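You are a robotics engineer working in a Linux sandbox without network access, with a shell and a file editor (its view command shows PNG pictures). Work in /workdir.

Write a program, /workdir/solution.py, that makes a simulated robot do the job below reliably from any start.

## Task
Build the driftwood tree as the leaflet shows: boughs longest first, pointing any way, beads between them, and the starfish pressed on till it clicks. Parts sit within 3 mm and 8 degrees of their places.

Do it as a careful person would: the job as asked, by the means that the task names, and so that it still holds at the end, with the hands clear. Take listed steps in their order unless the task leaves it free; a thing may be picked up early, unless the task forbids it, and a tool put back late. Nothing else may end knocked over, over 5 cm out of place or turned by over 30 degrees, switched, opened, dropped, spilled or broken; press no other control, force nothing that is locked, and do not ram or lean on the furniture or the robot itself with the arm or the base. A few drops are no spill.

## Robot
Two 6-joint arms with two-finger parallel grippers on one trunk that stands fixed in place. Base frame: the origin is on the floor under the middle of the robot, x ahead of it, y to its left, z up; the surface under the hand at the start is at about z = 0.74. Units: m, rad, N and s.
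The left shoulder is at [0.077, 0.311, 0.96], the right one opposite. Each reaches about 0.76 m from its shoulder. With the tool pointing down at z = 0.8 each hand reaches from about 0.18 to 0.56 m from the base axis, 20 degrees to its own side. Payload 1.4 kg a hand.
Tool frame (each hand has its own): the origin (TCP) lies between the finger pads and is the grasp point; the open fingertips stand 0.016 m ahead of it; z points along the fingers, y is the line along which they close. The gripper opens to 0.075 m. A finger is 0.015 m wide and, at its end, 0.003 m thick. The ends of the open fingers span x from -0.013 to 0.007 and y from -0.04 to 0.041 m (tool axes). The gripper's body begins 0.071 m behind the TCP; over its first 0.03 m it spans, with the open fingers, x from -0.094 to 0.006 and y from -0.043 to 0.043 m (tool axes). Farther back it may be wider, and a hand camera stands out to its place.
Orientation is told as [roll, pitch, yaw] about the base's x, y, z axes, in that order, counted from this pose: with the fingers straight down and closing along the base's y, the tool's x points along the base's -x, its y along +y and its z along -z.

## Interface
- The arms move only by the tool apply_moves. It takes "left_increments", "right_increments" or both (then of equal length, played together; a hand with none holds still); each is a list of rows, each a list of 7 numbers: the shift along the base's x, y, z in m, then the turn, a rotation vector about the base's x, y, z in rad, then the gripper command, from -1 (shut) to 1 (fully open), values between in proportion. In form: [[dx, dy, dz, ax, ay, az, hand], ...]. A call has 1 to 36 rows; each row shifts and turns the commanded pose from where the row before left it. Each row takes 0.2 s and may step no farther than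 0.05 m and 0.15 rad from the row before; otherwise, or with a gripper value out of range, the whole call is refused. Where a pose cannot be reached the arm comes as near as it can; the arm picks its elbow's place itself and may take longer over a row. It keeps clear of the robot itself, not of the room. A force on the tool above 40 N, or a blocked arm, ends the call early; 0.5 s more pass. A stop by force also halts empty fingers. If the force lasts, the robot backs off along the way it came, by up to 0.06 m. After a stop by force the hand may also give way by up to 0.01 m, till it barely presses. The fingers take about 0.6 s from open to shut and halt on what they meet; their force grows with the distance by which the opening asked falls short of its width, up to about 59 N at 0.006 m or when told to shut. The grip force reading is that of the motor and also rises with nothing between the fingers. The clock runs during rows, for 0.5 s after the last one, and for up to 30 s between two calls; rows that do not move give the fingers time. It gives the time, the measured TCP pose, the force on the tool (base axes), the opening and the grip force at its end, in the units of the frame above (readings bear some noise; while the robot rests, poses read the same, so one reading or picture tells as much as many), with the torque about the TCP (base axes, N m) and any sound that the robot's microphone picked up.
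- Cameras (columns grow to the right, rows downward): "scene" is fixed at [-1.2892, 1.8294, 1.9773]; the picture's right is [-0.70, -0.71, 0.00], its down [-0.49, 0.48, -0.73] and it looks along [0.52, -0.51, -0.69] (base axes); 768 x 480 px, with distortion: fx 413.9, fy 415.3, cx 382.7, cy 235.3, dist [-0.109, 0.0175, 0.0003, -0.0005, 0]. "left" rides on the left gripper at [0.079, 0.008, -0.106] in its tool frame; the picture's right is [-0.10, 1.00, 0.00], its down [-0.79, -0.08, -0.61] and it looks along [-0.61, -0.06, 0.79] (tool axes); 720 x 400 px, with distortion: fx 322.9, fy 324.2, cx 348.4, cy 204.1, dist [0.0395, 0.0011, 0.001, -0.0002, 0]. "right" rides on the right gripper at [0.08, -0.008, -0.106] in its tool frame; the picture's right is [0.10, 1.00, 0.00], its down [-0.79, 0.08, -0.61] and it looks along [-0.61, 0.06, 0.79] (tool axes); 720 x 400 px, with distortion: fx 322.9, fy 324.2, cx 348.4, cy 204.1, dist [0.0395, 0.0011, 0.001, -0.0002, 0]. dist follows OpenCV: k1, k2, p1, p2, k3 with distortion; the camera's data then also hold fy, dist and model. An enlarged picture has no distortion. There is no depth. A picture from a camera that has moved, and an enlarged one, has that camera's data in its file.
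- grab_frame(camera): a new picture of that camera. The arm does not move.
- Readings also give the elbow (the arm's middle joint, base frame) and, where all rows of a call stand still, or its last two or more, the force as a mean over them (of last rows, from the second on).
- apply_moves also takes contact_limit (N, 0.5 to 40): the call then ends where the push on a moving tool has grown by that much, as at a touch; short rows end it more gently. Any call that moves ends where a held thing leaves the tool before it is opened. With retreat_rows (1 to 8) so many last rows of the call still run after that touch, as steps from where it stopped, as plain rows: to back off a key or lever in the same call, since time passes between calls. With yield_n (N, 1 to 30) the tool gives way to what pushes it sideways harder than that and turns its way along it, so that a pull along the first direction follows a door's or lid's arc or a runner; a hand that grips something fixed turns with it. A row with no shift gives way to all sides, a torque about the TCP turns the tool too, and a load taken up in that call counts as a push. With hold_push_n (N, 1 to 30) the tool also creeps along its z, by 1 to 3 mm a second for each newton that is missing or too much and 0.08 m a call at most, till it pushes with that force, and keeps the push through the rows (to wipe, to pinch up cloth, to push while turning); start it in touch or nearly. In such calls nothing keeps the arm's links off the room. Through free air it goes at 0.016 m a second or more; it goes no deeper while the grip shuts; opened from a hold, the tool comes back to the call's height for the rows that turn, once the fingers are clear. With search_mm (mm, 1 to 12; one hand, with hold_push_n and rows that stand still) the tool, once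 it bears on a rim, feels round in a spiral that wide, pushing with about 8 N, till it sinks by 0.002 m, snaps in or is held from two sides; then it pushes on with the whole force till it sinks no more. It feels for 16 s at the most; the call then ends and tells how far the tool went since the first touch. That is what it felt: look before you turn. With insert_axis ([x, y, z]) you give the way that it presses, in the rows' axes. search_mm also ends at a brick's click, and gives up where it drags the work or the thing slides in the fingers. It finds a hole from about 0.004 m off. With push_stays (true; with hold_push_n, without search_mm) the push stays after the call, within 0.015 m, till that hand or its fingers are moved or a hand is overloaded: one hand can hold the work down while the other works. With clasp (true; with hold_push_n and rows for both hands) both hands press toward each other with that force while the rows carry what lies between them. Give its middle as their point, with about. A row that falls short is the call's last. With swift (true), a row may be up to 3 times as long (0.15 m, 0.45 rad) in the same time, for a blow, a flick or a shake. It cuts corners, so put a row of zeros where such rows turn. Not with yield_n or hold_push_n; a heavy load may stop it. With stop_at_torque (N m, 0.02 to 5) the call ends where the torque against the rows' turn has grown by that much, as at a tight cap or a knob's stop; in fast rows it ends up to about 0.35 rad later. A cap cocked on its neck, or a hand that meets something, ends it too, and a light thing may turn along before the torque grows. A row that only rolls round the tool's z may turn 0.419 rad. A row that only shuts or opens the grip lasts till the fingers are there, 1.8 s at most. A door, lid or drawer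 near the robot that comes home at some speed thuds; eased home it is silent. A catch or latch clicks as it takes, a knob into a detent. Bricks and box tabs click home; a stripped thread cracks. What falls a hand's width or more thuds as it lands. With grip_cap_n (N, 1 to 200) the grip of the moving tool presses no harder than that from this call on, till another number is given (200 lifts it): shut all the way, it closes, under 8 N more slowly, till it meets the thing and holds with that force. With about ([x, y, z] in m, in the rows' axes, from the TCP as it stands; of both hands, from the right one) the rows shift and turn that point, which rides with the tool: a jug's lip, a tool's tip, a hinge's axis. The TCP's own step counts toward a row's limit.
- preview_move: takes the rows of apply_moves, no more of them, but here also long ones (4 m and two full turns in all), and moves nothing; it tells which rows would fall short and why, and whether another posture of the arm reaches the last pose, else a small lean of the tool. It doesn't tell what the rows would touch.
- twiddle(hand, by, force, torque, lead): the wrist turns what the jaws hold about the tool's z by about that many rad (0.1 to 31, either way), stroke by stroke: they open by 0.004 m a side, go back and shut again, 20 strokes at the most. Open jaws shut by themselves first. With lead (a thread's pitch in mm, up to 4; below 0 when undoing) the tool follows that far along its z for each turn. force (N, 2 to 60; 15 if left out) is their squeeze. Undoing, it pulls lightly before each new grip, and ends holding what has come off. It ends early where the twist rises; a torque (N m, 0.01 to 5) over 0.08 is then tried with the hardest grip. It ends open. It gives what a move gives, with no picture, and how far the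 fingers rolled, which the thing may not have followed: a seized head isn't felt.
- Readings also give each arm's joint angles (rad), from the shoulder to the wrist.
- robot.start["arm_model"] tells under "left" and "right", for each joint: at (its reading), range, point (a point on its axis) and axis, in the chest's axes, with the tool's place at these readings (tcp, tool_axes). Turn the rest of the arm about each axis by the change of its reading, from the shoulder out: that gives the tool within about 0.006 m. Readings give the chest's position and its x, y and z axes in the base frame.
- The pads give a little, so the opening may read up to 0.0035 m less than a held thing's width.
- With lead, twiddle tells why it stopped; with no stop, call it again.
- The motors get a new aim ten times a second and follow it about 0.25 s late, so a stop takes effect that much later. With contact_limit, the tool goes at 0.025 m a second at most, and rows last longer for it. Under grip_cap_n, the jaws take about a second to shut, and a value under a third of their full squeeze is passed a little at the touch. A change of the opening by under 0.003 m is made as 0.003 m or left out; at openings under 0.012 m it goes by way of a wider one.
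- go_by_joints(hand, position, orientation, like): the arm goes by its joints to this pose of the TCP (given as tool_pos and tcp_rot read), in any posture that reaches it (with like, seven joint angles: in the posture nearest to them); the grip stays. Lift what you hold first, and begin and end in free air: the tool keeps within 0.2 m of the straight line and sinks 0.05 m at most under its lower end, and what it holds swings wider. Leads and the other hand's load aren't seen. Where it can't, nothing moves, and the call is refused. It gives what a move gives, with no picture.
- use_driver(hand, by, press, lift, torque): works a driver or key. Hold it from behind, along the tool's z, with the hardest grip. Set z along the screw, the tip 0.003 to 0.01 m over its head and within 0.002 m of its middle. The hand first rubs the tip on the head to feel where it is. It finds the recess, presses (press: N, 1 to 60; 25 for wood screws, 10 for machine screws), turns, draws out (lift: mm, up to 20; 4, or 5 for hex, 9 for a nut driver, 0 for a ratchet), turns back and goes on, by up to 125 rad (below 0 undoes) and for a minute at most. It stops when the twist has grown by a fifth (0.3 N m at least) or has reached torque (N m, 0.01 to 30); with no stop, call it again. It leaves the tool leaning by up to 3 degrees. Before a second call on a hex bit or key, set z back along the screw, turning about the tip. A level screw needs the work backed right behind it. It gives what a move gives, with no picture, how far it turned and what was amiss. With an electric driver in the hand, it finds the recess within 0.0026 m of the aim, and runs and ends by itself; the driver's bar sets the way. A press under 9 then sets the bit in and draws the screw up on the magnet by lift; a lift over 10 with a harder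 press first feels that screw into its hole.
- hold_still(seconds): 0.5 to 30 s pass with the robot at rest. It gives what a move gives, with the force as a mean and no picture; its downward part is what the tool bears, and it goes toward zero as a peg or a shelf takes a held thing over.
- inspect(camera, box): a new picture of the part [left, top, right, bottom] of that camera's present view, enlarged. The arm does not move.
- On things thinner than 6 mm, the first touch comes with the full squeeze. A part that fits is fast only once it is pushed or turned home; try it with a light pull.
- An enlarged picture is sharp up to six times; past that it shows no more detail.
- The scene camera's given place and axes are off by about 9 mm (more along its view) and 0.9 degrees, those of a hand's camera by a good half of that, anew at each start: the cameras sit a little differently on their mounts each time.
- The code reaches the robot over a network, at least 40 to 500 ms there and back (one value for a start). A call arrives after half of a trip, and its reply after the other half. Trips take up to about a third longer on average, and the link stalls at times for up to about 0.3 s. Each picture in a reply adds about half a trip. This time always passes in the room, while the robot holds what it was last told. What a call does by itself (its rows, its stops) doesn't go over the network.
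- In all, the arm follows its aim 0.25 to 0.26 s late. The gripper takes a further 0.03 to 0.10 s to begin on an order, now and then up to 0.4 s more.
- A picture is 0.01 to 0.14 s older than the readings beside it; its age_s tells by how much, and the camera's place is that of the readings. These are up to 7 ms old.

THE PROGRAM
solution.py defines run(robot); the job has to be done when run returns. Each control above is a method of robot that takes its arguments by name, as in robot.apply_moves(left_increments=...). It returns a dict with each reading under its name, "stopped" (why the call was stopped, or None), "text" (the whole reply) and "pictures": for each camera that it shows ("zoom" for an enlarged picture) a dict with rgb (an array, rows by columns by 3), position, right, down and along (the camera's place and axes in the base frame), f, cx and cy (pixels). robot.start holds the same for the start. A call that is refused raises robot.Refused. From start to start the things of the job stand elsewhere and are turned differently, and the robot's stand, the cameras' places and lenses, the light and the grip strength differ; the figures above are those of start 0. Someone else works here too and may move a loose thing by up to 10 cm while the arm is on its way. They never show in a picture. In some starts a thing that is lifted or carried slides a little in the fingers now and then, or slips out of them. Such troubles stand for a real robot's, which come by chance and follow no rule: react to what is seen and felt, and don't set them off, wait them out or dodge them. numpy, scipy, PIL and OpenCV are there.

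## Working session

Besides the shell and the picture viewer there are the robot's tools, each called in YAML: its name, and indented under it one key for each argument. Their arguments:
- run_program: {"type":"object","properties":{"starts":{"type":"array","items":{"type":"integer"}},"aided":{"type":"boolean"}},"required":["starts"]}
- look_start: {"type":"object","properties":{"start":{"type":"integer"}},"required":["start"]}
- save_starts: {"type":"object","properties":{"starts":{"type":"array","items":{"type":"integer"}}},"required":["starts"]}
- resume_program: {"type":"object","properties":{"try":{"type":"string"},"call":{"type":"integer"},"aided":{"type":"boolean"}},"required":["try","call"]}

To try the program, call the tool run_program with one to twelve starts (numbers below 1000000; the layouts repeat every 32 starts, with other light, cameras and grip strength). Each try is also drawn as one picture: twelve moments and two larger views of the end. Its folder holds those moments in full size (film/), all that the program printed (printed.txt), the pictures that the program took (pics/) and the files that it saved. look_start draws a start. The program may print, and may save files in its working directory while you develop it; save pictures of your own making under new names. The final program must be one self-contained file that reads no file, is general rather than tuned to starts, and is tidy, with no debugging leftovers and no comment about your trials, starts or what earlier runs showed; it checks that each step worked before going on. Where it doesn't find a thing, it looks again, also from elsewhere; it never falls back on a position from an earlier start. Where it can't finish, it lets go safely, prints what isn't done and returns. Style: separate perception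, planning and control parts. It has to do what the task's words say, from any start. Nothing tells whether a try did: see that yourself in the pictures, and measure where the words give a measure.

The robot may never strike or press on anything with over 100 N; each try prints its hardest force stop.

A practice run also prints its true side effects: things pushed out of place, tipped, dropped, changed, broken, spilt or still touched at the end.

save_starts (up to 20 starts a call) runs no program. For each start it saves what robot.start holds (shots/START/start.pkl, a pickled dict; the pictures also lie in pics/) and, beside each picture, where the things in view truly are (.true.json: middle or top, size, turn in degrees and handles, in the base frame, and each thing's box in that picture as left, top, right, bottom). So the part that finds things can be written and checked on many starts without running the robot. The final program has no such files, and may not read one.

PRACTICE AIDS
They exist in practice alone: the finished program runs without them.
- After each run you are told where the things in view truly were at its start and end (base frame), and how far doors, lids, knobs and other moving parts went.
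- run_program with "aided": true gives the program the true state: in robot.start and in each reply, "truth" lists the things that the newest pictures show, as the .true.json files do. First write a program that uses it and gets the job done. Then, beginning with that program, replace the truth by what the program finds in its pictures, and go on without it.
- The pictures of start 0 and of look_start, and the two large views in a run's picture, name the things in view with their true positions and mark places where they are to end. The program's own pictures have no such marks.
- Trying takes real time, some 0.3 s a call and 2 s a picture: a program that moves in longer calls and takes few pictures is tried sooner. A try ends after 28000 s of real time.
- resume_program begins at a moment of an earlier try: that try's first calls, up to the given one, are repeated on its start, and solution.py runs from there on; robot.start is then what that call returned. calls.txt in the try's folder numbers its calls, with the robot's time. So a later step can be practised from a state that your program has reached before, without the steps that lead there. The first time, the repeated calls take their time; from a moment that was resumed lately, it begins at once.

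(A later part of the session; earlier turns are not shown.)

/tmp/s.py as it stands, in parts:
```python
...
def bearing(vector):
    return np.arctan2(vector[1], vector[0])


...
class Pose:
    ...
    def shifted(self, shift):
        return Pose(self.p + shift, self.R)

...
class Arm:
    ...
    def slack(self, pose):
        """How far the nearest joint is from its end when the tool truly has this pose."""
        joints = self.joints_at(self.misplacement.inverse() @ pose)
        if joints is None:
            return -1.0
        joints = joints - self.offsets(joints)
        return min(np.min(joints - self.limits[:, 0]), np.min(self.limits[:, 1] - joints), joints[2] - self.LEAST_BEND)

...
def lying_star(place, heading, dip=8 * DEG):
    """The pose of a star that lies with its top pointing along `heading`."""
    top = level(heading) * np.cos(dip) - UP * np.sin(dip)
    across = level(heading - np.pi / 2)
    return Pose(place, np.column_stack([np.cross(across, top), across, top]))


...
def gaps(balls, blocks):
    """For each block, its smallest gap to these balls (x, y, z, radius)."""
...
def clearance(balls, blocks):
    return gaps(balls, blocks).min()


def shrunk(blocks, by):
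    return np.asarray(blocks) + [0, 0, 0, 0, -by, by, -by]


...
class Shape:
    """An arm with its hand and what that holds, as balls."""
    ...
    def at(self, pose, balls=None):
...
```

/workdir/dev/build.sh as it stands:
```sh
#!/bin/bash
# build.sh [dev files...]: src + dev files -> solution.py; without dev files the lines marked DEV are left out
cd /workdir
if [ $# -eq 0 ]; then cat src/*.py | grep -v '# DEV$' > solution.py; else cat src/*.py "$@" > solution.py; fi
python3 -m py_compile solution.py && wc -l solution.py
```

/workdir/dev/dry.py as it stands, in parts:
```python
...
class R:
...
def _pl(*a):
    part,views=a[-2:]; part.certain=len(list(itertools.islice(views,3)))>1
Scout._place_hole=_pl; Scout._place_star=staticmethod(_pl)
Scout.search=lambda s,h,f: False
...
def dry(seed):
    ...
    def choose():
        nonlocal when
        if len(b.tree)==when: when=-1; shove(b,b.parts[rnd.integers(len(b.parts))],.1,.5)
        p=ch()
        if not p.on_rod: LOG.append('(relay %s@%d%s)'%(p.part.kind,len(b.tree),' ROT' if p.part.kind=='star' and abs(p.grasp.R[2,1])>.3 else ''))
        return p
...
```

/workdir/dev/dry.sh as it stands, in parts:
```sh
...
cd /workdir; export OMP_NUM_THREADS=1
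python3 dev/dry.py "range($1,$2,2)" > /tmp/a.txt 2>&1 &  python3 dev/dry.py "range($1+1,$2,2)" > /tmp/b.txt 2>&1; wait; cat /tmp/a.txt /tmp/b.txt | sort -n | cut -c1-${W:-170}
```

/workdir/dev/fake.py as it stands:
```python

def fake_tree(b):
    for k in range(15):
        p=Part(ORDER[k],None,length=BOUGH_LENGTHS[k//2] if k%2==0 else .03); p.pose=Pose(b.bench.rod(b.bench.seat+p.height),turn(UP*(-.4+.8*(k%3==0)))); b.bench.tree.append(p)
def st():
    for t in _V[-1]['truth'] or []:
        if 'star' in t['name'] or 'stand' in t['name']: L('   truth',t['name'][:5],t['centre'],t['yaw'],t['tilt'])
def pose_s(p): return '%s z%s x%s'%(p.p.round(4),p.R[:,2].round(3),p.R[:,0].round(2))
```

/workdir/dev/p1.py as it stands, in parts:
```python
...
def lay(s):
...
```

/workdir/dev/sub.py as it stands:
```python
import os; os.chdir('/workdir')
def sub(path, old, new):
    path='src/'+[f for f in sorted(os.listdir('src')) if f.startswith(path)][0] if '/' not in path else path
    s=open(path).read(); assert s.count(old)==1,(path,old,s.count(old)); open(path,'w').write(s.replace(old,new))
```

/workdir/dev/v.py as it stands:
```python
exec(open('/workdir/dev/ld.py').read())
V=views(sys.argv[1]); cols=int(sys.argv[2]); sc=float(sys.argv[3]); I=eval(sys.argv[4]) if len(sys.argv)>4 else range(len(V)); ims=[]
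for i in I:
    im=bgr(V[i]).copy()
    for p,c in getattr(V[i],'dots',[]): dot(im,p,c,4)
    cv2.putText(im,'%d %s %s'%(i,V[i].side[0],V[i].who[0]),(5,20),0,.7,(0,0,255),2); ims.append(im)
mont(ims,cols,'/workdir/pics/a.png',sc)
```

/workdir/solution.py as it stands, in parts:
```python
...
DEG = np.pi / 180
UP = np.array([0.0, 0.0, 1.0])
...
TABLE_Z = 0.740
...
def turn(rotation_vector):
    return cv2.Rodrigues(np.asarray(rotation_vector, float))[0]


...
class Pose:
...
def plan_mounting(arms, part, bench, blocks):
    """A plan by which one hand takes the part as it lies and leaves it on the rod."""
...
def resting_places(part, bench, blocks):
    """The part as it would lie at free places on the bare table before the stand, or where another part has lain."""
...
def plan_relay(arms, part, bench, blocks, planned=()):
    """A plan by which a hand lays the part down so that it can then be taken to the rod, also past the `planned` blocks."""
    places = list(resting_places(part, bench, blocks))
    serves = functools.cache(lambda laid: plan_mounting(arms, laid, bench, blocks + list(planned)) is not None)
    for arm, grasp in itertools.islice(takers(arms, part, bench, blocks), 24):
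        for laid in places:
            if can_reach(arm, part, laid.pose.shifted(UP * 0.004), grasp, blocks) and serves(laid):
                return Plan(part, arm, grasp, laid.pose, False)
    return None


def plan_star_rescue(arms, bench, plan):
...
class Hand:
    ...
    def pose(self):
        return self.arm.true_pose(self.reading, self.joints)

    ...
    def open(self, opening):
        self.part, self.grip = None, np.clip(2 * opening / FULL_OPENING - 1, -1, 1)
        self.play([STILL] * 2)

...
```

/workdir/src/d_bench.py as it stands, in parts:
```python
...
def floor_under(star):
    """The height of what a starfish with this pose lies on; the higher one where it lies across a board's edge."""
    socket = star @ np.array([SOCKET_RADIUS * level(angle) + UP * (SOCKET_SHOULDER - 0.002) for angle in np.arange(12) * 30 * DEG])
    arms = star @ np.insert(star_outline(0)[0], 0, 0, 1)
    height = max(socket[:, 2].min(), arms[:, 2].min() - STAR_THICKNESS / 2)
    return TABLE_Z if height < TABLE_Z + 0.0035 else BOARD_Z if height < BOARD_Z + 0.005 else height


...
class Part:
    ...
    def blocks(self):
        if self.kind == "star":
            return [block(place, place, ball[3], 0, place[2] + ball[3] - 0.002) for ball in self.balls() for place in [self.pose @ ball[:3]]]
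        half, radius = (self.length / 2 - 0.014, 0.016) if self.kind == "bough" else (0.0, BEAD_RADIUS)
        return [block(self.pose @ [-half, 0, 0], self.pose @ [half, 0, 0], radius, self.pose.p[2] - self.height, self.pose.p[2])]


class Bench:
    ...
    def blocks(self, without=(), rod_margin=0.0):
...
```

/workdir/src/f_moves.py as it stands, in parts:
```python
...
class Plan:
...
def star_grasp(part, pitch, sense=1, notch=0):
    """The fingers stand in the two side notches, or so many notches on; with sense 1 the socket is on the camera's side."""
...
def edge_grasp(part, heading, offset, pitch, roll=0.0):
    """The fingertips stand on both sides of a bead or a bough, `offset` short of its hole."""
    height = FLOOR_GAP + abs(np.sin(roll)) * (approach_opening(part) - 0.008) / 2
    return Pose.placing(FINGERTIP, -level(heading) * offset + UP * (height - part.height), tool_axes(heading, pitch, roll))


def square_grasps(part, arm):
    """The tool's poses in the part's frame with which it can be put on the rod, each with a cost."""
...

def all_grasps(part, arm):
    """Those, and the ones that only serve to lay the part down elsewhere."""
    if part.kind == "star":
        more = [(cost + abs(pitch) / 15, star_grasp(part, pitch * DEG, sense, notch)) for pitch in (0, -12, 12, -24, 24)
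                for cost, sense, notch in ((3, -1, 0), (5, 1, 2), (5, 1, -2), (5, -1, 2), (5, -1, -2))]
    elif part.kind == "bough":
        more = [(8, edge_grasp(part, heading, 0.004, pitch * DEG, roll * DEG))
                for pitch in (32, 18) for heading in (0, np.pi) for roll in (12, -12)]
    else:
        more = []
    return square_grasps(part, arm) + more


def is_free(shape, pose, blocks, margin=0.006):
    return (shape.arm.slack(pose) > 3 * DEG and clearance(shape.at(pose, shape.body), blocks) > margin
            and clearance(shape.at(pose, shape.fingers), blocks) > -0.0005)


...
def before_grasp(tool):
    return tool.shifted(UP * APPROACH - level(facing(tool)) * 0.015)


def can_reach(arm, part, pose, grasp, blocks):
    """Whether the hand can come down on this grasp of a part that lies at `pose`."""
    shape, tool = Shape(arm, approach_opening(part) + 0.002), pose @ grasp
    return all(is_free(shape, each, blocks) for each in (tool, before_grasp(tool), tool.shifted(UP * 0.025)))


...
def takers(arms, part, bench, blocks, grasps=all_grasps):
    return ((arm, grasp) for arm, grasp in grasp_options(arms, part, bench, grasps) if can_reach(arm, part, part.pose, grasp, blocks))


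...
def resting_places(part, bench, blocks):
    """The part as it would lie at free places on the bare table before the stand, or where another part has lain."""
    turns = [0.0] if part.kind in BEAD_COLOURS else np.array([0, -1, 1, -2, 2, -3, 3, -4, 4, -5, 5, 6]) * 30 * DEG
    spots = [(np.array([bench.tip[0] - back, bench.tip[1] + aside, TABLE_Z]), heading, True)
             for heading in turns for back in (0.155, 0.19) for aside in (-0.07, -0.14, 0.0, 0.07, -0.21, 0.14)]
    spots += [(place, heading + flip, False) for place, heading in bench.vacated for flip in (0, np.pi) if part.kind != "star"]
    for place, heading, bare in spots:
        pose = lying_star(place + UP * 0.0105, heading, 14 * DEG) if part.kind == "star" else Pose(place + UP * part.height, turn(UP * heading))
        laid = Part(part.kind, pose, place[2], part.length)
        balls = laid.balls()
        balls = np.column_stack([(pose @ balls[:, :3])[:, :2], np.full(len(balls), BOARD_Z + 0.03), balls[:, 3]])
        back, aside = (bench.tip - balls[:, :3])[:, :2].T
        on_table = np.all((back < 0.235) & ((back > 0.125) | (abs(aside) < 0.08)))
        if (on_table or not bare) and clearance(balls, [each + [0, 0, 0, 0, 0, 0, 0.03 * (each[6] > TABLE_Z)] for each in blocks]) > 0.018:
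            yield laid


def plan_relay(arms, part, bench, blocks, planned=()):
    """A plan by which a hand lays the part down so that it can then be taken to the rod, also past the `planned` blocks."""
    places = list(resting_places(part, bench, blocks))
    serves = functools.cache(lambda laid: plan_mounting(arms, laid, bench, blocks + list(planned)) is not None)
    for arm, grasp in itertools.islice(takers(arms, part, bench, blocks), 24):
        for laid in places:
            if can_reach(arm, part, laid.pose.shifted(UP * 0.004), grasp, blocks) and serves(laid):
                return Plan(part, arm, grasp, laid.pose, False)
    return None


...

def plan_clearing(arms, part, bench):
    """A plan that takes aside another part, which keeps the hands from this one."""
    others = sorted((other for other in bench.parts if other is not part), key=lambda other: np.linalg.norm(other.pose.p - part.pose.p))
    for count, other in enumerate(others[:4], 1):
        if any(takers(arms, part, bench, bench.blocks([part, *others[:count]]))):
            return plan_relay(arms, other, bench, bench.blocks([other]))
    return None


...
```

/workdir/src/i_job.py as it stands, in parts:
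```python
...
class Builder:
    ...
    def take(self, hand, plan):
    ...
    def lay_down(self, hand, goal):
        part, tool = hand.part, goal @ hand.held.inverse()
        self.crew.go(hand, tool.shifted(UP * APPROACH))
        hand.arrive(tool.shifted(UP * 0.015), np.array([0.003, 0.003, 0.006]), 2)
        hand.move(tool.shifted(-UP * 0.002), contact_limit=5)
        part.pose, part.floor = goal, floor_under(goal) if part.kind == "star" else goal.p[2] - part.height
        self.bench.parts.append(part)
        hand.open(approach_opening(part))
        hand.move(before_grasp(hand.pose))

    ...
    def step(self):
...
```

```bash
cd /workdir; python3 - <<'E'
exec(open('/workdir/dev/sub.py').read())
sub('f_','''    places = list(resting_places(part, bench, blocks))
    serves = functools.cache(lambda laid: plan_mounting(arms, laid, bench, blocks + list(planned)) is not None)
''','''    places = list(resting_places(part, bench, blocks))

    @functools.cache
    def serves(laid):
        """Even if the part does not come to lie quite as planned."""
        poses = (Pose(laid.pose.p + [0.005 * sense, 0, 0], turn(UP * 8 * DEG * sense) @ laid.pose.R) for sense in (1, -1))
        return all(plan_mounting(arms, replace(laid, pose=pose), bench, blocks + list(planned)) for pose in poses)

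''')
sub('dev/dry.py',"part.certain=len(list(itertools.islice(views,3)))>1","part.certain=len(list(itertools.islice(views,3)))>1\n    if part.kind=='star' and abs(part.pose.p[2]-.7505)<1e-5: part.floor=TABLE_Z")
E
cat dev/dry.sh; dev/dry.sh 0 20 2>&1 | sort -n | cut -c1-150; dev/build.sh dev/fake.py dev/log.py; cp solution.py dev/sol_031.py
```

```text
#!/bin/bash
# dry.sh from to
cd /workdir; export OMP_NUM_THREADS=1
python3 dev/dry.py "range($1,$2,2)" > /tmp/a.txt 2>&1 &  python3 dev/dry.py "range($1+1,$2,2)" > /tmp/b.txt 2>&1; wait; cat /tmp/a.txt /tmp/b.txt | sort -n | cut -c1-${W:-170}
0 OK 32 23s (relay star@15)
1 OK 32 23s 
2 OK 32 22s (relay star@15)
3 OK 32 27s (relay star@15)
4 OK 32 22s 
5 OK 32 20s 
6 OK 32 21s 
7 OK 32 22s 
8 OK 34 23s 
9 OK 32 24s 
10 OK 32 21s (relay bough@8)
11 OK 32 25s (relay star@15 ROT)
12 OK 32 18s 
13 OK 34 24s 
14 OK 32 25s (relay star@15)
15 OK 32 21s 
16 OK 32 22s (relay bough@8) (relay bough@14) noview:look_down:take
17 OK 32 20s 
18 OK 32 19s 
19 FAIL 30 25s !15 r cannot be taken as it lies*10
2155 solution.py
```

```bash
cd /workdir; cat > dev/t39.py <<'E'
__name__='x'; exec(open('/workdir/dev/dry.py').read())
TRIES=1
bl=dry(19); b=bl.bench; arms=bl.crew.arms; star=b.parts[0]; print(b.tip,star.floor,star.pose.p,bearing(star.pose.R[:,2])/DEG)
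B=b.blocks([star]); T=list(takers(arms,star,b,B)); print(len(T),[(a.side[0],g.R[2].round(1).tolist()) for a,g in T[:5]])
P=list(resting_places(star,b,B)); print(len(P))
for a,g in T[:5]:
    print([((l.pose.p-b.tip)[:2].round(2).tolist(),round(bearing(l.pose.R[:,2])/DEG),int(plan_mounting(arms,l,b,B) is not None)) for l in P if can_reach(a,star,l.pose.shifted(UP*.004),g,B)][:12])
E
python3 dev/t39.py | cut -c1-420
```

```text
19 FAIL 30 18s !15 r cannot be taken as it lies
[0.4845 0.086  0.985 ] 0.748 [ 0.474 -0.035  0.757] -119.99999999999999
5 [('l', [-0.8, 0.6, -0.2]), ('l', [-0.8, 0.5, -0.3]), ('l', [-0.7, 0.5, -0.5]), ('l', [0.7, -0.5, -0.5]), ('r', [0.7, -0.5, -0.5])]
144
[]
[]
[]
[]
[]
```

```bash
cd /workdir; cat > dev/t39.py <<'E'
__name__='x'; exec(open('/workdir/dev/dry.py').read())
for s in (11,19):
    arms,b,B=lay(s); star=[p for p in b.parts if p.kind=='star'][0]
    print(s,b.tip,star.floor,star.pose.p,round(bearing(star.pose.R[:,2])/DEG),star.pose.R[2].round(2),[(p.kind,(p.pose.p-star.pose.p)[:2].round(3).tolist()) for p in b.parts if p is not star and np.linalg.norm(p.pose.p-star.pose.p)<.09])
    for name,bl in (('all',b.blocks([star])),('bare',b.blocks(b.parts))):
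      for arm in arms:
        o=[]
        for sense in(1,-1):
          for pitch in (-24,-12,0,12,24):
            g=star_grasp(star,pitch*DEG,sense); t=star.pose@g; sh=Shape(arm,.058)
            o.append('%s%s%s'%('s' if min(arm.slack(x) for x in(t,before_grasp(t)))<3*DEG else '','b%d'%gaps(sh.at(t,sh.body),bl).argmin() if min(clearance(sh.at(x,sh.body),bl) for x in(t,before_grasp(t)))<.006 else '','f%d'%gaps(sh.at(t,sh.fingers),bl).argmin() if clearance(sh.at(t,sh.fingers),bl)<-.0005 else '') or 'OK')
        print('  ',name,arm.side,o)
E
python3 dev/t39.py | cut -c1-300
```

```text
11 [0.39   0.1945 0.985 ] 0.74 [0.378 0.073 0.756] 109 [ 0.9  -0.16 -0.41] []
   all left ['sb2f2', 'sb3f2', 'sb3', 'sb3', 's', 'b3', 'b3', 'b3', 'b3', 'b2']
   all right ['sb2f2', 'sb3f2', 'sb3', 'sb3', 's', 's', 'sb3', 'sb3', 'sb3', 'sb2']
   bare left ['sb2f2', 'sb3f2', 'sb3', 'sb3', 's', 'b3', 'b3', 'b3', 'b3', 'b2']
   bare right ['sb2f2', 'sb3f2', 'sb3', 'sb3', 's', 's', 'sb3', 'sb3', 'sb3', 'sb2']
19 [0.4845 0.086  0.985 ] 0.748 [ 0.474 -0.035  0.757] -120 [ 0.95 -0.29  0.05] []
   all left ['OK', 'b3', 'b3', 'b3', 'b3', 'b3f2', 'b3f2', 'b3', 'OK', 'OK']
   all right ['s', 'sb3', 'sb3', 'sb3', 'sb3', 'sb3f2', 'sb3f2', 'b3', 'OK', 'OK']
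   bare left ['OK', 'b3', 'b3', 'b3', 'b3', 'b3f2', 'b3f2', 'b3', 'OK', 'OK']
   bare right ['s', 'sb3', 'sb3', 'sb3', 'sb3', 'sb3f2', 'sb3f2', 'b3', 'OK', 'OK']
```

```bash
cd /workdir; python3 - <<'E'
exec(open('/workdir/dev/sub.py').read())
s=open('src/f_moves.py').read()
a=s.index('def all_grasps('); b=s.index('def is_free(')
s=s[:a]+'''def firm_grasps(part, arm):
    """Those, and the starfish taken the other way round, which only serves to lay it down elsewhere."""
    more = [(3 + abs(pitch) / 15, star_grasp(part, pitch * DEG, -1)) for pitch in (0, -12, 12, -24, 24) if part.kind == "star"]
    return square_grasps(part, arm) + more


def all_grasps(part, arm):
    """Those, and slanting ones for parts that cannot be taken in any other way."""
    if part.kind == "star":
        more = [(8 + abs(pitch) / 15, star_grasp(part, pitch * DEG, sense, notch))
                for pitch in (0, -12, 12, -24, 24) for sense in (1, -1) for notch in (2, -2)]
    else:
        more = [(8, edge_grasp(part, heading, 0.004, pitch * DEG, roll * DEG))
                for pitch in (32, 18) for heading in (0, np.pi) for roll in (12, -12) if part.kind == "bough"]
    return firm_grasps(part, arm) + more


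'''+s[b:]
a=s.index('def plan_relay('); b=s.index('def plan_clearing(')
s=s[:a]+'''def plan_relay(arms, part, bench, blocks, planned=(), grasps=all_grasps):
    """A plan by which a hand lays the part down so that it can then be taken to the rod, also past the `planned` blocks."""
    places = list(resting_places(part, bench, blocks))

    @functools.cache
    def serves(laid):
        """Even if the part does not come to lie quite as planned."""
        poses = (Pose(laid.pose.p + [0.005 * sense, 0, 0], turn(UP * 8 * DEG * sense) @ laid.pose.R) for sense in (1, -1))
        return all(plan_mounting(arms, replace(laid, pose=pose), bench, blocks + list(planned)) for pose in poses)

    for arm, grasp in itertools.islice(takers(arms, part, bench, blocks, grasps), 24):
        for laid in places:
            swing = bearing(laid.pose.R[:, 1]) - bearing(part.pose.R[:, 1])
            goal = Pose(np.append(laid.pose.p[:2], part.pose.p[2] - part.floor + laid.floor), turn(UP * swing) @ part.pose.R)
            if can_reach(arm, part, goal.shifted(UP * 0.002), grasp, blocks) and serves(laid):
                return Plan(part, arm, grasp, goal, False)
    return None


def plan_star_rescue(arms, bench, plan):
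    """A plan that takes the starfish aside if the given one, for a bough, would make it harder to take."""
    bough = replace(plan.part, pose=plan.goal).blocks()
    for star, grasps in itertools.product([part for part in bench.parts if part.kind == "star"], (firm_grasps, all_grasps)):
        if any(takers(arms, star, bench, bench.blocks(without=bench.parts) + list(shrunk(bough, -0.005)), grasps)):
            break
        rescue = plan_relay(arms, star, bench, bench.blocks([star]), shrunk(bough, -0.015), grasps)
        if rescue:
            return rescue
    return None


'''+s[b:]
open('src/f_moves.py','w').write(s)
sub('f_','lying_star(place + UP * 0.0105, heading, 14 * DEG)','lying_star(place + UP * 0.008, heading, 14 * DEG)')
sub('i_','''        part.pose, part.floor = goal, floor_under(goal) if part.kind == "star" else goal.p[2] - part.height
''','''        part.pose, part.floor = goal, part.floor + goal.p[2] - part.pose.p[2]
''')
sub('dev/dry.py',"if part.kind=='star' and abs(part.pose.p[2]-.7505)<1e-5: part.floor=TABLE_Z","if part.kind=='star' and getattr(part,'moved',0): part.pose=lying_star(np.array([*part.pose.p[:2],.7475]),bearing(part.pose.R[:,2]),14*DEG); part.floor=TABLE_Z")
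sub('dev/dry.py',"        if not p.on_rod: LOG","        p.part.moved=not p.on_rod\n        if not p.on_rod: LOG")
E
dev/dry.sh 0 20 2>&1 | grep -v "s $" | cut -c1-150; grep -h "star \[" runs/030_start*/log.txt | head; grep -h "plan 15" runs/030_start[02]/log.txt runs/029_start0/log.txt
```

```text
0 OK 32 20s (relay star@15)
2 OK 32 19s (relay star@15)
3 OK 32 23s (relay star@15)
10 OK 32 21s (relay bough@8)
11 OK 32 27s (relay star@15 ROT)
14 OK 32 26s (relay star@15)
16 OK 32 23s (relay bough@8) (relay bough@14) noview:look_down:take
19 OK 32 22s (relay star@6)*2
[66]    star [ 0.4225 -0.0136  0.7579] 158 floor 0.7542 0 0.030 []
[66]    star [ 0.4363 -0.1338  0.7576] 59 floor 0.7480 0 0.030 []
[66]    star [0.3334 0.0642 0.7466] -149 floor 0.7400 0 0.030 []
[527] plan 15 star 0.030 [ 0.4232 -0.0131  0.7557] left False [ 0.0095  0.     -0.008 ]
[550] plan 15 star 0.030 [0.3503 0.0057 0.7474] left True [ 0.008  0.    -0.012]
[516] plan 15 star 0.030 [ 0.4418 -0.1307  0.7532] right False [ 0.0102  0.     -0.0167]
[525] plan 15 star 0.030 [ 0.4401 -0.1314  0.7548] right False [ 0.0072  0.     -0.0154]
[548] plan 15 star 0.030 [ 0.3594 -0.1383  0.7474] right True [ 0.0112  0.     -0.012 ]
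[72] plan 15 star 0.030 [ 0.4234 -0.0129  0.7558] left False [ 0.0164 -0.0029  0.0039]
[91] plan 15 star 0.030 [ 0.4227 -0.0122  0.7575] left False [ 0.0143 -0.0034  0.0047]
[109] plan 15 star 0.030 [ 0.4238 -0.0169  0.7578] left False [ 0.0146 -0.0008  0.0011]
[160] plan 15 star 0.030 [ 0.4394 -0.0274  0.7566] left True [ 0.0084  0.     -0.0097]
[168] plan 15 star 0.030 [ 0.438  -0.0277  0.7572] left True [ 0.009   0.     -0.0095]
```

```bash
cd /workdir; python3 dev/dry.py "[19]" v 2>&1 | grep "^plan" | sed -n '6,11p;17,20p' | cut -c1-120
```

```text
plan 5 teal 0.030 [0.409 0.351 0.76 ] left True [-0.0058 -0.0008  0.0062]
plan 6 star 0.030 [ 0.474 -0.035  0.757] left False [ 0.0165  0.     -0.0074]
plan 6 bough 0.143 [ 0.554 -0.127  0.762] right True [-0.0478 -0.      0.0042]
plan 7 green 0.030 [ 0.433 -0.127  0.76 ] right True [-0.0063 -0.0029  0.0058]
plan 8 bough 0.124 [ 0.563 -0.184  0.762] right True [-0.01   -0.      0.0038]
plan 9 green 0.030 [0.407 0.292 0.76 ] left True [-0.0058  0.0001  0.0062]
plan 15 star 0.030 [0.2945 0.016  0.7475] left True [ 0.0074  0.     -0.012 ]
```

```bash
cd /workdir; dev/build.sh dev/fake.py dev/log.py; cp solution.py dev/sol_031.py
```

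```text
2164 solution.py
```

run_program:
  starts: [9,43,48,51,74,38]
  aided: true

```text
start 9: the program ran to its end; ended at 1580 s after 537 calls; force stops 0; side effects: none; picture: runs/033_start9/film.png
truly, at the start (base frame, m): driftwood bough middle [0.484, -0.138, 0.755], turned 6.0 degrees; teal glass bead middle [0.434, 0.362, 0.754], turned -98.0 degrees; driftwood bough middle [0.463, 0.533, 0.755], turned -10.0 degrees; teal glass bead middle [0.405, -0.072, 0.754], turned 3.0 degrees; driftwood bough middle [0.473, 0.415, 0.755], turned -7.0 degrees; teal glass bead middle [0.366, 0.489, 0.754], turned -98.0 degrees; driftwood bough middle [0.512, -0.021, 0.755], turned 6.0 degrees; green glass bead middle [0.391, -0.029, 0.754], turned -86.0 degrees; driftwood bough middle [0.525, -0.077, 0.755], turned 2.0 degrees; green glass bead middle [0.354, 0.432, 0.754], turned -98.0 degrees; driftwood bough middle [0.509, 0.468, 0.755], turned -7.0 degrees; white glass bead middle [0.42, 0.481, 0.754], turned -98.0 degrees; driftwood bough middle [0.534, 0.039, 0.755], turned 6.0 degrees; white glass bead middle [0.36, 0.367, 0.754], turned -136.0 degrees; driftwood bough middle [0.507, 0.332, 0.755], turned -169.0 degrees; starfish topper middle [0.331, 0.064, 0.748], turned -52.0 degrees
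truly, at the end (base frame, m): driftwood bough middle [0.459, 0.196, 0.777], turned -12.0 degrees; teal glass bead middle [0.458, 0.194, 0.816], turned -125.0 degrees; driftwood bough middle [0.458, 0.195, 0.803], turned -13.0 degrees; teal glass bead middle [0.459, 0.195, 0.841], turned 35.0 degrees; driftwood bough middle [0.458, 0.195, 0.829], turned -15.0 degrees; teal glass bead middle [0.458, 0.195, 0.79], turned -144.0 degrees; driftwood bough middle [0.458, 0.195, 0.854], turned -18.0 degrees; green glass bead middle [0.458, 0.195, 0.893], turned -56.0 degrees; driftwood bough middle [0.458, 0.196, 0.88], turned -13.0 degrees; green glass bead middle [0.458, 0.194, 0.867], turned -136.0 degrees; driftwood bough middle [0.459, 0.195, 0.906], turned -13.0 degrees; white glass bead middle [0.459, 0.195, 0.945], turned -138.0 degrees; driftwood bough middle [0.459, 0.195, 0.932], turned -13.0 degrees; white glass bead middle [0.459, 0.195, 0.919], turned -165.0 degrees; driftwood bough middle [0.458, 0.195, 0.958], turned 168.0 degrees; starfish topper middle [0.458, 0.194, 1.003], turned 75.0 degrees
The tree is built, and the starfish has clicked home.

start 43: the program ran to its end; ended at 1411 s after 541 calls; force stops 0; side effects: none; picture: runs/033_start43/film.png
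truly, at the start (base frame, m): driftwood bough middle [0.418, -0.136, 0.755], turned 2.0 degrees; teal glass bead middle [0.41, 0.355, 0.754], turned -92.0 degrees; driftwood bough middle [0.42, 0.528, 0.755], turned -4.0 degrees; teal glass bead middle [0.343, -0.079, 0.754], turned -90.0 degrees; driftwood bough middle [0.443, 0.412, 0.755], turned -1.0 degrees; teal glass bead middle [0.328, 0.473, 0.754], turned -92.0 degrees; driftwood bough middle [0.454, -0.021, 0.755], turned 2.0 degrees; green glass bead middle [0.352, -0.032, 0.754], turned -69.0 degrees; driftwood bough middle [0.463, -0.079, 0.755], turned -2.0 degrees; green glass bead middle [0.322, 0.416, 0.754], turned -92.0 degrees; driftwood bough middle [0.473, 0.469, 0.755], turned -1.0 degrees; white glass bead middle [0.383, 0.472, 0.754], turned -92.0 degrees; driftwood bough middle [0.48, 0.037, 0.755], turned 2.0 degrees; white glass bead middle [0.345, 0.357, 0.754], turned -92.0 degrees; driftwood bough middle [0.486, 0.352, 0.755], turned -4.0 degrees; starfish topper middle [0.378, 0.073, 0.753], turned -161.0 degrees
truly, at the end (base frame, m): driftwood bough middle [0.409, 0.195, 0.777], turned -15.0 degrees; teal glass bead middle [0.408, 0.195, 0.842], turned -119.0 degrees; driftwood bough middle [0.408, 0.194, 0.803], turned -17.0 degrees; teal glass bead middle [0.408, 0.195, 0.79], turned -52.0 degrees; driftwood bough middle [0.409, 0.195, 0.829], turned -18.0 degrees; teal glass bead middle [0.409, 0.195, 0.816], turned -139.0 degrees; driftwood bough middle [0.409, 0.195, 0.855], turned -20.0 degrees; green glass bead middle [0.408, 0.195, 0.868], turned -38.0 degrees; driftwood bough middle [0.408, 0.195, 0.881], turned -16.0 degrees; green glass bead middle [0.323,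 0.416, 0.754], turned -92.0 degrees; driftwood bough middle [0.473, 0.469, 0.755], turned -1.0 degrees; white glass bead middle [0.384, 0.472, 0.754], turned -92.0 degrees; driftwood bough middle [0.48, 0.036, 0.755], turned 2.0 degrees; white glass bead middle [0.345, 0.357, 0.754], turned -92.0 degrees; driftwood bough middle [0.487, 0.352, 0.755], turned -4.0 degrees; starfish topper middle [0.251, 0.056, 0.748], turned 120.0 degrees
With 9 parts on the rod: the fingers have no good grip on the green.
With 9 parts on the rod: the fingers have no good grip on the green.
With 9 parts on the rod: the fingers have no good grip on the green.
With 9 parts on the rod: the fingers have no good grip on the green.
With 9 parts on the rod: the fingers have no good grip on the green.
With 9 parts on the rod: the fingers have no good grip on the green.
With 9 parts on the rod: the fingers have no good grip on the green.
With 9 parts on the rod: the fingers have no good grip on the green.
With 9 parts on the rod: the fingers have no good grip on the green.
With 9 parts on the rod: the fingers have no good grip on the green.
Not done: green, bough, white, bough, white, bough, star, pressing the starfish home.

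start 48: the program ran to its end; ended at 2069 s after 764 calls; force stops 0; side effects: none; picture: runs/033_start48/film.png
truly, at the start (base frame, m): driftwood bough middle [0.53, -0.199, 0.755], turned 3.0 degrees; teal glass bead middle [0.51, 0.318, 0.754], turned -95.0 degrees; driftwood bough middle [0.53, 0.491, 0.755], turned -7.0 degrees; teal glass bead middle [0.47, -0.147, 0.754], turned -120.0 degrees; driftwood bough middle [0.547, 0.373, 0.755], turned -4.0 degrees; teal glass bead middle [0.436, 0.441, 0.754], turned -95.0 degrees; driftwood bough middle [0.565, -0.083, 0.755], turned 3.0 degrees; green glass bead middle [0.444, -0.084, 0.754], turned -89.0 degrees; driftwood bough middle [0.575, -0.141, 0.755], turned -1.0 degrees; green glass bead middle [0.427, 0.384, 0.754], turned -95.0 degrees; driftwood bough middle [0.58, 0.429, 0.755], turned -4.0 degrees; white glass bead middle [0.49, 0.436, 0.754], turned -95.0 degrees; driftwood bough middle [0.59, -0.025, 0.755], turned 3.0 degrees; white glass bead middle [0.446, 0.324, 0.754], turned -95.0 degrees; driftwood bough middle [0.595, 0.297, 0.755], turned 98.0 degrees; starfish topper middle [0.399, -0.036, 0.752], turned 50.0 degrees
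truly, at the end (base frame, m): driftwood bough middle [0.507, 0.146, 0.777], turned 46.0 degrees; teal glass bead middle [0.509, 0.145, 0.816], turned -117.0 degrees; driftwood bough middle [0.508, 0.144, 0.803], turned -19.0 degrees; teal glass bead middle [0.508, 0.145, 0.841], turned -88.0 degrees; driftwood bough middle [0.508, 0.145, 0.829], turned -21.0 degrees; teal glass bead middle [0.508, 0.145, 0.79], turned -133.0 degrees; driftwood bough middle [0.508, 0.144, 0.854], turned -22.0 degrees; green glass bead middle [0.509, 0.145, 0.893], turned -41.0 degrees; driftwood bough middle [0.508, 0.146, 0.88], turned -17.0 degrees; green glass bead middle [0.508, 0.144, 0.867], turned -131.0 degrees; driftwood bough middle [0.508, 0.145, 0.906], turned -18.0 degrees; white glass bead middle [0.508, 0.145, 0.945], turned -132.0 degrees; driftwood bough middle [0.509, 0.145, 0.932], turned -17.0 degrees; white glass bead middle [0.508, 0.144, 0.919], turned -119.0 degrees; driftwood bough middle [0.508, 0.146, 0.958], turned 161.0 degrees; starfish topper middle [0.508, 0.144, 1.003], turned 69.0 degrees
With 14 parts on the rod: the bough has slipped out of the left hand.
With 15 parts on the rod: the star does not go on the rod.
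With 15 parts on the rod: the star does not go on the rod.
With 15 parts on the rod: the star does not go on the rod.
The tree is built, and the starfish has clicked home.

start 51: the program ran to its end; ended at 1649 s after 606 calls; force stops 0; side effects: none; picture: runs/033_start51/film.png
truly, at the start (base frame, m): driftwood bough middle [0.519, -0.242, 0.755], turned 2.0 degrees; teal glass bead middle [0.512, 0.252, 0.754], turned 116.0 degrees; driftwood bough middle [0.497, 0.412, 0.755], turned 0.0 degrees; teal glass bead middle [0.443, -0.185, 0.754], turned -90.0 degrees; driftwood bough middle [0.528, 0.297, 0.755], turned 3.0 degrees; teal glass bead middle [0.409, 0.351, 0.754], turned -88.0 degrees; driftwood bough middle [0.554, -0.127, 0.755], turned 2.0 degrees; green glass bead middle [0.433, -0.127, 0.754], turned -90.0 degrees; driftwood bough middle [0.563, -0.184, 0.755], turned -2.0 degrees; green glass bead middle [0.407, 0.292, 0.754], turned -88.0 degrees; driftwood bough middle [0.554, 0.356, 0.755], turned 3.0 degrees; white glass bead middle [0.464, 0.353, 0.754], turned -88.0 degrees; driftwood bough middle [0.58, -0.069, 0.755], turned 2.0 degrees; white glass bead middle [0.433, 0.235, 0.754], turned -88.0 degrees; driftwood bough middle [0.575, 0.241, 0.755], turned 0.0 degrees; starfish topper middle [0.474, -0.035, 0.754], turned -30.0 degrees
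truly, at the end (base frame, m): driftwood bough middle [0.508, 0.095, 0.777], turned 45.0 degrees; teal glass bead middle [0.508, 0.095, 0.816], turned 85.0 degrees; driftwood bough middle [0.508, 0.094, 0.803], turned -24.0 degrees; teal glass bead middle [0.508, 0.095, 0.841], turned -82.0 degrees; driftwood bough middle [0.508, 0.095, 0.829], turned -27.0 degrees; teal glass bead middle [0.508, 0.095, 0.79], turned -123.0 degrees; driftwood bough middle [0.508, 0.094, 0.854], turned 40.0 degrees; green glass bead middle [0.508, 0.094, 0.893], turned -64.0 degrees; driftwood bough middle [0.508, 0.096, 0.88], turned 41.0 degrees; green glass bead middle [0.508, 0.095, 0.867], turned -111.0 degrees; driftwood bough middle [0.509, 0.095, 0.906], turned -24.0 degrees; white glass bead middle [0.508, 0.095, 0.945], turned -122.0 degrees; driftwood bough middle [0.508, 0.095, 0.932], turned -22.0 degrees; white glass bead middle [0.508, 0.095, 0.919], turned -100.0 degrees; driftwood bough middle [0.508, 0.094, 0.958], turned -25.0 degrees; starfish topper middle [0.508, 0.094, 1.003], turned 64.0 degrees
The tree is built, and the starfish has clicked home.

start 74: the program ran to its end; ended at 392 s after 160 calls; force stops 0; side effects: none; picture: runs/033_start74/film.png
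truly, at the start (base frame, m): driftwood bough middle [0.531, -0.202, 0.755], turned 4.0 degrees; teal glass bead middle [0.514, 0.305, 0.754], turned -89.0 degrees; driftwood bough middle [0.517, 0.479, 0.755], turned -1.0 degrees; teal glass bead middle [0.454, -0.147, 0.754], turned -88.0 degrees; driftwood bough middle [0.545, 0.364, 0.755], turned 2.0 degrees; teal glass bead middle [0.427, 0.42, 0.754], turned -89.0 degrees; driftwood bough middle [0.563, -0.085, 0.755], turned 4.0 degrees; green glass bead middle [0.442, -0.089, 0.754], turned -88.0 degrees; driftwood bough middle [0.574, -0.142, 0.755], turned 0.0 degrees; green glass bead middle [0.424, 0.362, 0.754], turned -89.0 degrees; driftwood bough middle [0.572, 0.422, 0.755], turned 2.0 degrees; white glass bead middle [0.482, 0.421, 0.754], turned -89.0 degrees; driftwood bough middle [0.587, -0.026, 0.755], turned 4.0 degrees; white glass bead middle [0.449, 0.305, 0.754], turned -89.0 degrees; driftwood bough middle [0.591, 0.306, 0.755], turned -1.0 degrees; starfish topper middle [0.431, -0.029, 0.756], turned 25.0 degrees
truly, at the end (base frame, m): driftwood bough middle [0.531, -0.202, 0.755], turned 4.0 degrees; teal glass bead middle [0.514, 0.305, 0.754], turned -89.0 degrees; driftwood bough middle [0.517, 0.479, 0.755], turned -1.0 degrees; teal glass bead middle [0.454, -0.147, 0.754], turned -88.0 degrees; driftwood bough middle [0.545, 0.364, 0.755], turned 2.0 degrees; teal glass bead middle [0.427, 0.42, 0.754], turned -89.0 degrees; driftwood bough middle [0.563, -0.085, 0.755], turned 4.0 degrees; green glass bead middle [0.442, -0.089, 0.754], turned -88.0 degrees; driftwood bough middle [0.574, -0.142, 0.755], turned 0.0 degrees; green glass bead middle [0.424, 0.362,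 0.754], turned -89.0 degrees; driftwood bough middle [0.572, 0.422, 0.755], turned 2.0 degrees; white glass bead middle [0.482, 0.421, 0.754], turned -89.0 degrees; driftwood bough middle [0.587, -0.026, 0.755], turned 4.0 degrees; white glass bead middle [0.449, 0.305, 0.754], turned -89.0 degrees; driftwood bough middle [0.591, 0.306, 0.755], turned -1.0 degrees; starfish topper middle [0.431, -0.029, 0.756], turned 25.0 degrees
With 0 parts on the rod: the bough is not where it was.
With 0 parts on the rod: the bough is not where it was.
With 0 parts on the rod: the bough is not where it was.
With 0 parts on the rod: the bough is not where it was.
With 0 parts on the rod: the bough is not where it was.
With 0 parts on the rod: the bough is not where it was.
With 0 parts on the rod: the bough is not where it was.
With 0 parts on the rod: the bough is not where it was.
With 0 parts on the rod: the bough is not where it was.
Not done: bough, teal, bough, teal, bough, teal, bough, green, bough, green, bough, white, bough, white, bough, star, pressing the starfish home.

start 38: the program ran to its end; ended at 2008 s after 799 calls; force stops 0; side effects: none; picture: runs/033_start38/film.png
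truly, at the start (base frame, m): driftwood bough middle [0.517, -0.191, 0.755], turned 4.0 degrees; teal glass bead middle [0.497, 0.297, 0.754], turned -93.0 degrees; driftwood bough middle [0.51, 0.47, 0.755], turned -5.0 degrees; teal glass bead middle [0.44, -0.136, 0.754], turned -88.0 degrees; driftwood bough middle [0.532, 0.353, 0.755], turned -2.0 degrees; teal glass bead middle [0.418, 0.417, 0.754], turned -93.0 degrees; driftwood bough middle [0.549, -0.074, 0.755], turned 4.0 degrees; green glass bead middle [0.428, -0.079, 0.754], turned -88.0 degrees; driftwood bough middle [0.56, -0.131, 0.755], turned 0.0 degrees; green glass bead middle [0.411, 0.359, 0.754], turned -93.0 degrees; driftwood bough middle [0.563, 0.41, 0.755], turned -2.0 degrees; white glass bead middle [0.473, 0.414, 0.754], turned -93.0 degrees; driftwood bough middle [0.572, -0.015, 0.755], turned 4.0 degrees; white glass bead middle [0.421, 0.285, 0.754], turned 5.0 degrees; driftwood bough middle [0.574, 0.293, 0.755], turned -5.0 degrees; starfish topper middle [0.383, -0.03, 0.751], turned 22.0 degrees
truly, at the end (base frame, m): driftwood bough middle [0.508, 0.146, 0.777], turned 46.0 degrees; teal glass bead middle [0.508, 0.146, 0.816], turned -113.0 degrees; driftwood bough middle [0.508, 0.145, 0.803], turned -17.0 degrees; driftwood bough middle [0.508, 0.145, 0.829], turned -20.0 degrees; teal glass bead middle [0.508, 0.146, 0.79], turned -138.0 degrees; driftwood bough middle [0.508, 0.145, 0.854], turned -20.0 degrees; driftwood bough middle [0.508, 0.145, 0.88], turned -17.0 degrees; green glass bead middle [0.508, 0.145, 0.867], turned -124.0 degrees; driftwood bough middle [0.508, 0.144, 0.906], turned -17.0 degrees; white glass bead middle [0.508, 0.144,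 0.945], turned -131.0 degrees; driftwood bough middle [0.507, 0.144, 0.932], turned -16.0 degrees; white glass bead middle [0.508, 0.145, 0.919], turned -11.0 degrees; driftwood bough middle [0.508, 0.144, 0.958], turned -17.0 degrees; starfish topper middle [0.508, 0.144, 1.005], turned 87.0 degrees; left driftwood board middle [0.506, 0.383, 0.744], turned -93.0 degrees; stone tree stand middle [0.508, 0.145, 0.862], turned -90.0 degrees
With 16 parts on the rod: the starfish has not clicked home.
With 16 parts on the rod: the starfish has not clicked home.
With 16 parts on the rod: the starfish has not clicked home.
With 16 parts on the rod: the starfish has not clicked home.
With 16 parts on the rod: the starfish has not clicked home.
With 16 parts on the rod: the starfish has not clicked home.
With 16 parts on the rod: the starfish has not clicked home.
With 16 parts on the rod: the starfish has not clicked home.
With 16 parts on the rod: the starfish has not clicked home.
With 16 parts on the rod: the starfish has not clicked home.
Not done: pressing the starfish home.
```

```bash
cd /workdir; cat > dev/m.sh <<'E'
#!/bin/bash
# m.sh RUN from to [grep -v pattern]: compact log with moves
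awk -v a=$2 -v b=$3 '{n=substr($1,2)+0; if (n>=a && n<=b) print}' /workdir/runs/$1/log.txt | grep -v "score\|_travel${4:+\\|$4}" | sed 's/np.float64//g; s/\/step[a-z/]*//; s/  */ /g; s/, / /g' | cut -c1-${W:-175}
E
chmod +x dev/m.sh; grep -h "close_on" runs/033_start43/log.txt | sed 's/.* w //' | tr '\n' ';'; echo; grep "plan 9" runs/033_start43/log.txt | head -3; n=$(grep "plan 9" runs/033_start43/log.txt | head -1 | sed 's/\[\([0-9]*\)\].*/\1/'); dev/m.sh 033_start43 $n $((n+12)); dev/m.sh 033_start74 66 84 | grep -v "^\[66\] [tgw]"
```

```text
0.0227 57.0;0.023 16.5;0.0213 56.6;0.023 16.8;0.038 16.4;0.0217 57.3;0.023 16.1;0.0208 57.0;0.022 16.7;0.023 57.0;0.0 12.0;0.0 0.3;0.0 15.6;0.0 11.7;0.0 15.0;0.0 10.6;0.0 14.2;0.0005 0.1;0.0 17.1;0.0 15.1;
[356] plan 9 green 0.030 [0.3164 0.4099 0.76  ] left True [-0.0054 -0.0023  0.0062]
[375] plan 9 green 0.030 [0.3165 0.4092 0.76  ] left True [-0.0054 -0.0023  0.0062]
[394] plan 9 green 0.030 [0.3165 0.4094 0.76  ] left True [-0.0054 -0.0023  0.0062]
[356] pic 95 l look_at/stack_reaches/let_go
[356] stack 9 -2.6
[356] truth ('bough' [0.408 0.195 0.881] -16.0 0)
[356] plan 9 green 0.030 [0.3164 0.4099 0.76 ] left True [-0.0054 -0.0023 0.0062]
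[357] mv l 2 open/take d [0. 0. 0.] p [0.3549 0.1496 0.9758] F [-0.8 0.1 -0.2] w 0.044 0.0
[359] pic 96 l look_at/look_down_on/take
[361] pic 97 l take
[362] mv l 11 arrive/take d [ 15.3 5.5 -38.2] p [0.3023 0.4129 0.8273] F [0.6 -0.1 -0.9] w 0.044 0.1 left hand out of reach approached as far as the arm can: row 3 (row 3: the
[363] mv l 11 arrive/take d [ 14.9 5.5 -38.1] p [0.3022 0.4129 0.8273] F [-0.1 -0.4 -0.9] w 0.044 0.1 left hand out of reach approached as far as the arm can: row 3 (row 3: th
[364] mv l 11 arrive/take d [ 15. 5.5 -38.1] p [0.3022 0.4129 0.8273] F [0.7 -0.9 -0.1] w 0.044 0.0 left hand out of reach approached as far as the arm can: row 2 (row 2: the 
[365] mv l 14 arrive/take d [ 15.3 5.6 -60.6] p [0.3022 0.4129 0.8273] F [1.3 0.0 0.2] w 0.044 0.1 left hand out of reach approached as far as the arm can: row 2 (row 2: the a
[366] mv l 14 arrive/take d [ 15.3 5.6 -60.6] p [0.3022 0.4129 0.8273] F [1.1 0.5 -0.2] w 0.044 0.0 left hand out of reach approached as far as the arm can: row 3 (row 3: the 
[367] mv l 14 arrive/take d [ 15.3 5.6 -60.6] p [0.3021 0.4129 0.8273] F [0.6 0.0 0.2] w 0.044 0.1 left hand out of reach approached as far as the arm can: row 3 (row 3: the a
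[368] mv l 2 close_on/take d [0. 0. 0.] p [0.3024 0.4126 0.8271] F [-0.1 0.6 -0.2] w 0.0 12.0
[66] rod [0.5156 0.1405 0.985 ] [(0.1) (0.5) (0.2) (0.2) (0.1)]
[66] star [ 0.4371 -0.0358 0.758 ] -126 floor 0.7480 0 0.030 []
[66] bough [0.5978 0.3017 0.762 ] -4 floor 0.7480 10 0.067 [61. 76. 63. 73. 65. 63. 76. 61. 76.]
[66] bough [ 0.5357 -0.2066 0.762 ] 3 floor 0.7480 11 0.200 [197. 195. 194. 197. 198. 191.]
[66] bough [ 0.5686 -0.0895 0.762 ] 4 floor 0.7480 9 0.143 [156. 150. 145. 149. 137. 149. 143. 149.]
[66] bough [ 0.5928 -0.0306 0.762 ] 1 floor 0.7480 4 0.086 [83. 98. 87. 85. 95. 95.]
[66] bough [0.5526 0.3593 0.762 ] -0 floor 0.7480 9 0.162 [161. 163. 159. 172. 163. 165. 161. 164. 159.]
[66] bough [0.5805 0.418 0.762 ] 1 floor 0.7480 9 0.105 [ 99. 87. 113. 99. 104. 111.]
[66] bough [ 0.5794 -0.1469 0.762 ] -2 floor 0.7480 9 0.124 [121. 137. 131. 123. 130. 123. 133. 123. 130.]
[66] bough [0.5249 0.476 0.762 ] -3 floor 0.7480 9 0.181 [177. 184. 175.]
[66] saved 66
[66] plan 0 bough 0.200 [ 0.5357 -0.2066 0.762 ] right True [-0.07 -0. 0.0038]
[67] mv r 2 open/take d [0. 0. 0.] p [0.2731 -0.3748 1.0291] F [-0.3 0.5 0.5] w 0.044 0.1
[69] pic 32 r look_at/look_down_on/take
[71] pic 33 r take
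[71] SETBACK the bough is not where it was
[73] pic 34 r look_at/look_down_on/_place_hole
[75] pic 35 r look_at/look_down_on/_place_hole
[77] pic 36 r look_at/look_down_on/_place_hole
[77] plan 0 bough 0.200 [ 0.5355 -0.2062 0.762 ] right True [-0.07 -0. 0.0038]
[78] mv r 2 open/take d [0. 0. 0.] p [0.4985 -0.2279 0.8386] F [0.7 0.3 -0.2] w 0.044 0.1
[80] pic 37 r look_at/look_down_on/take
[82] pic 38 r take
[82] SETBACK the bough is not where it was
[84] pic 39 r look_at/look_down_on/_place_hole
```

```bash
cd /workdir; grep "^\[362\]" runs/033_start43/log.txt | cut -c130-; grep -h -o "out of reach.*" runs/03*/log.txt | cut -c1-150 | sed 's/row [0-9]*//g' | sort | uniq -c; grep -c "out of reach" runs/03*/log.txt; sed -n '360,363p' runs/033_start43/calls.txt | cut -c1-400; python3 dev/v.py 033_start74 2 0.8 "[32,33]"
```

```text
h, approached as far as the arm can: row 3 (row 3: the arm would meet the robot's body; short by 0.005 m and 0.0 rad)
      1 out of reach, approached as far as the arm can:  (: joint 4 at its end (1 is at the shoulder); short by 0.004 m and 0.017 rad)
     17 out of reach, approached as far as the arm can:  (: the arm would meet the robot's body; short by 0.003 m and 0.0 rad)
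     36 out of reach, approached as far as the arm can:  (: the arm would meet the robot's body; short by 0.004 m and 0.0 rad)
      1 out of reach, approached as far as the arm can:  (: the arm would meet the robot's body; short by 0.004 m and 0.017 rad)
      1 out of reach, approached as far as the arm can:  (: the arm would meet the robot's body; short by 0.004 m and 0.052 rad)
     13 out of reach, approached as far as the arm can:  (: the arm would meet the robot's body; short by 0.005 m and 0.0 rad)
      1 out of reach, approached as far as the arm can:  (: the arm would meet the robot's body; short by 0.006 m and 0.0 rad)
runs/030_start0/log.txt:0
runs/030_start2/log.txt:0
runs/030_start9/log.txt:0
runs/033_start38/log.txt:3
runs/033_start43/log.txt:60
runs/033_start48/log.txt:6
runs/033_start51/log.txt:1
runs/033_start74/log.txt:0
runs/033_start9/log.txt:0
360 1078.2 s apply_moves
361 1078.4 s inspect
362 1079.8 s apply_moves
363 1081.2 s apply_moves
```

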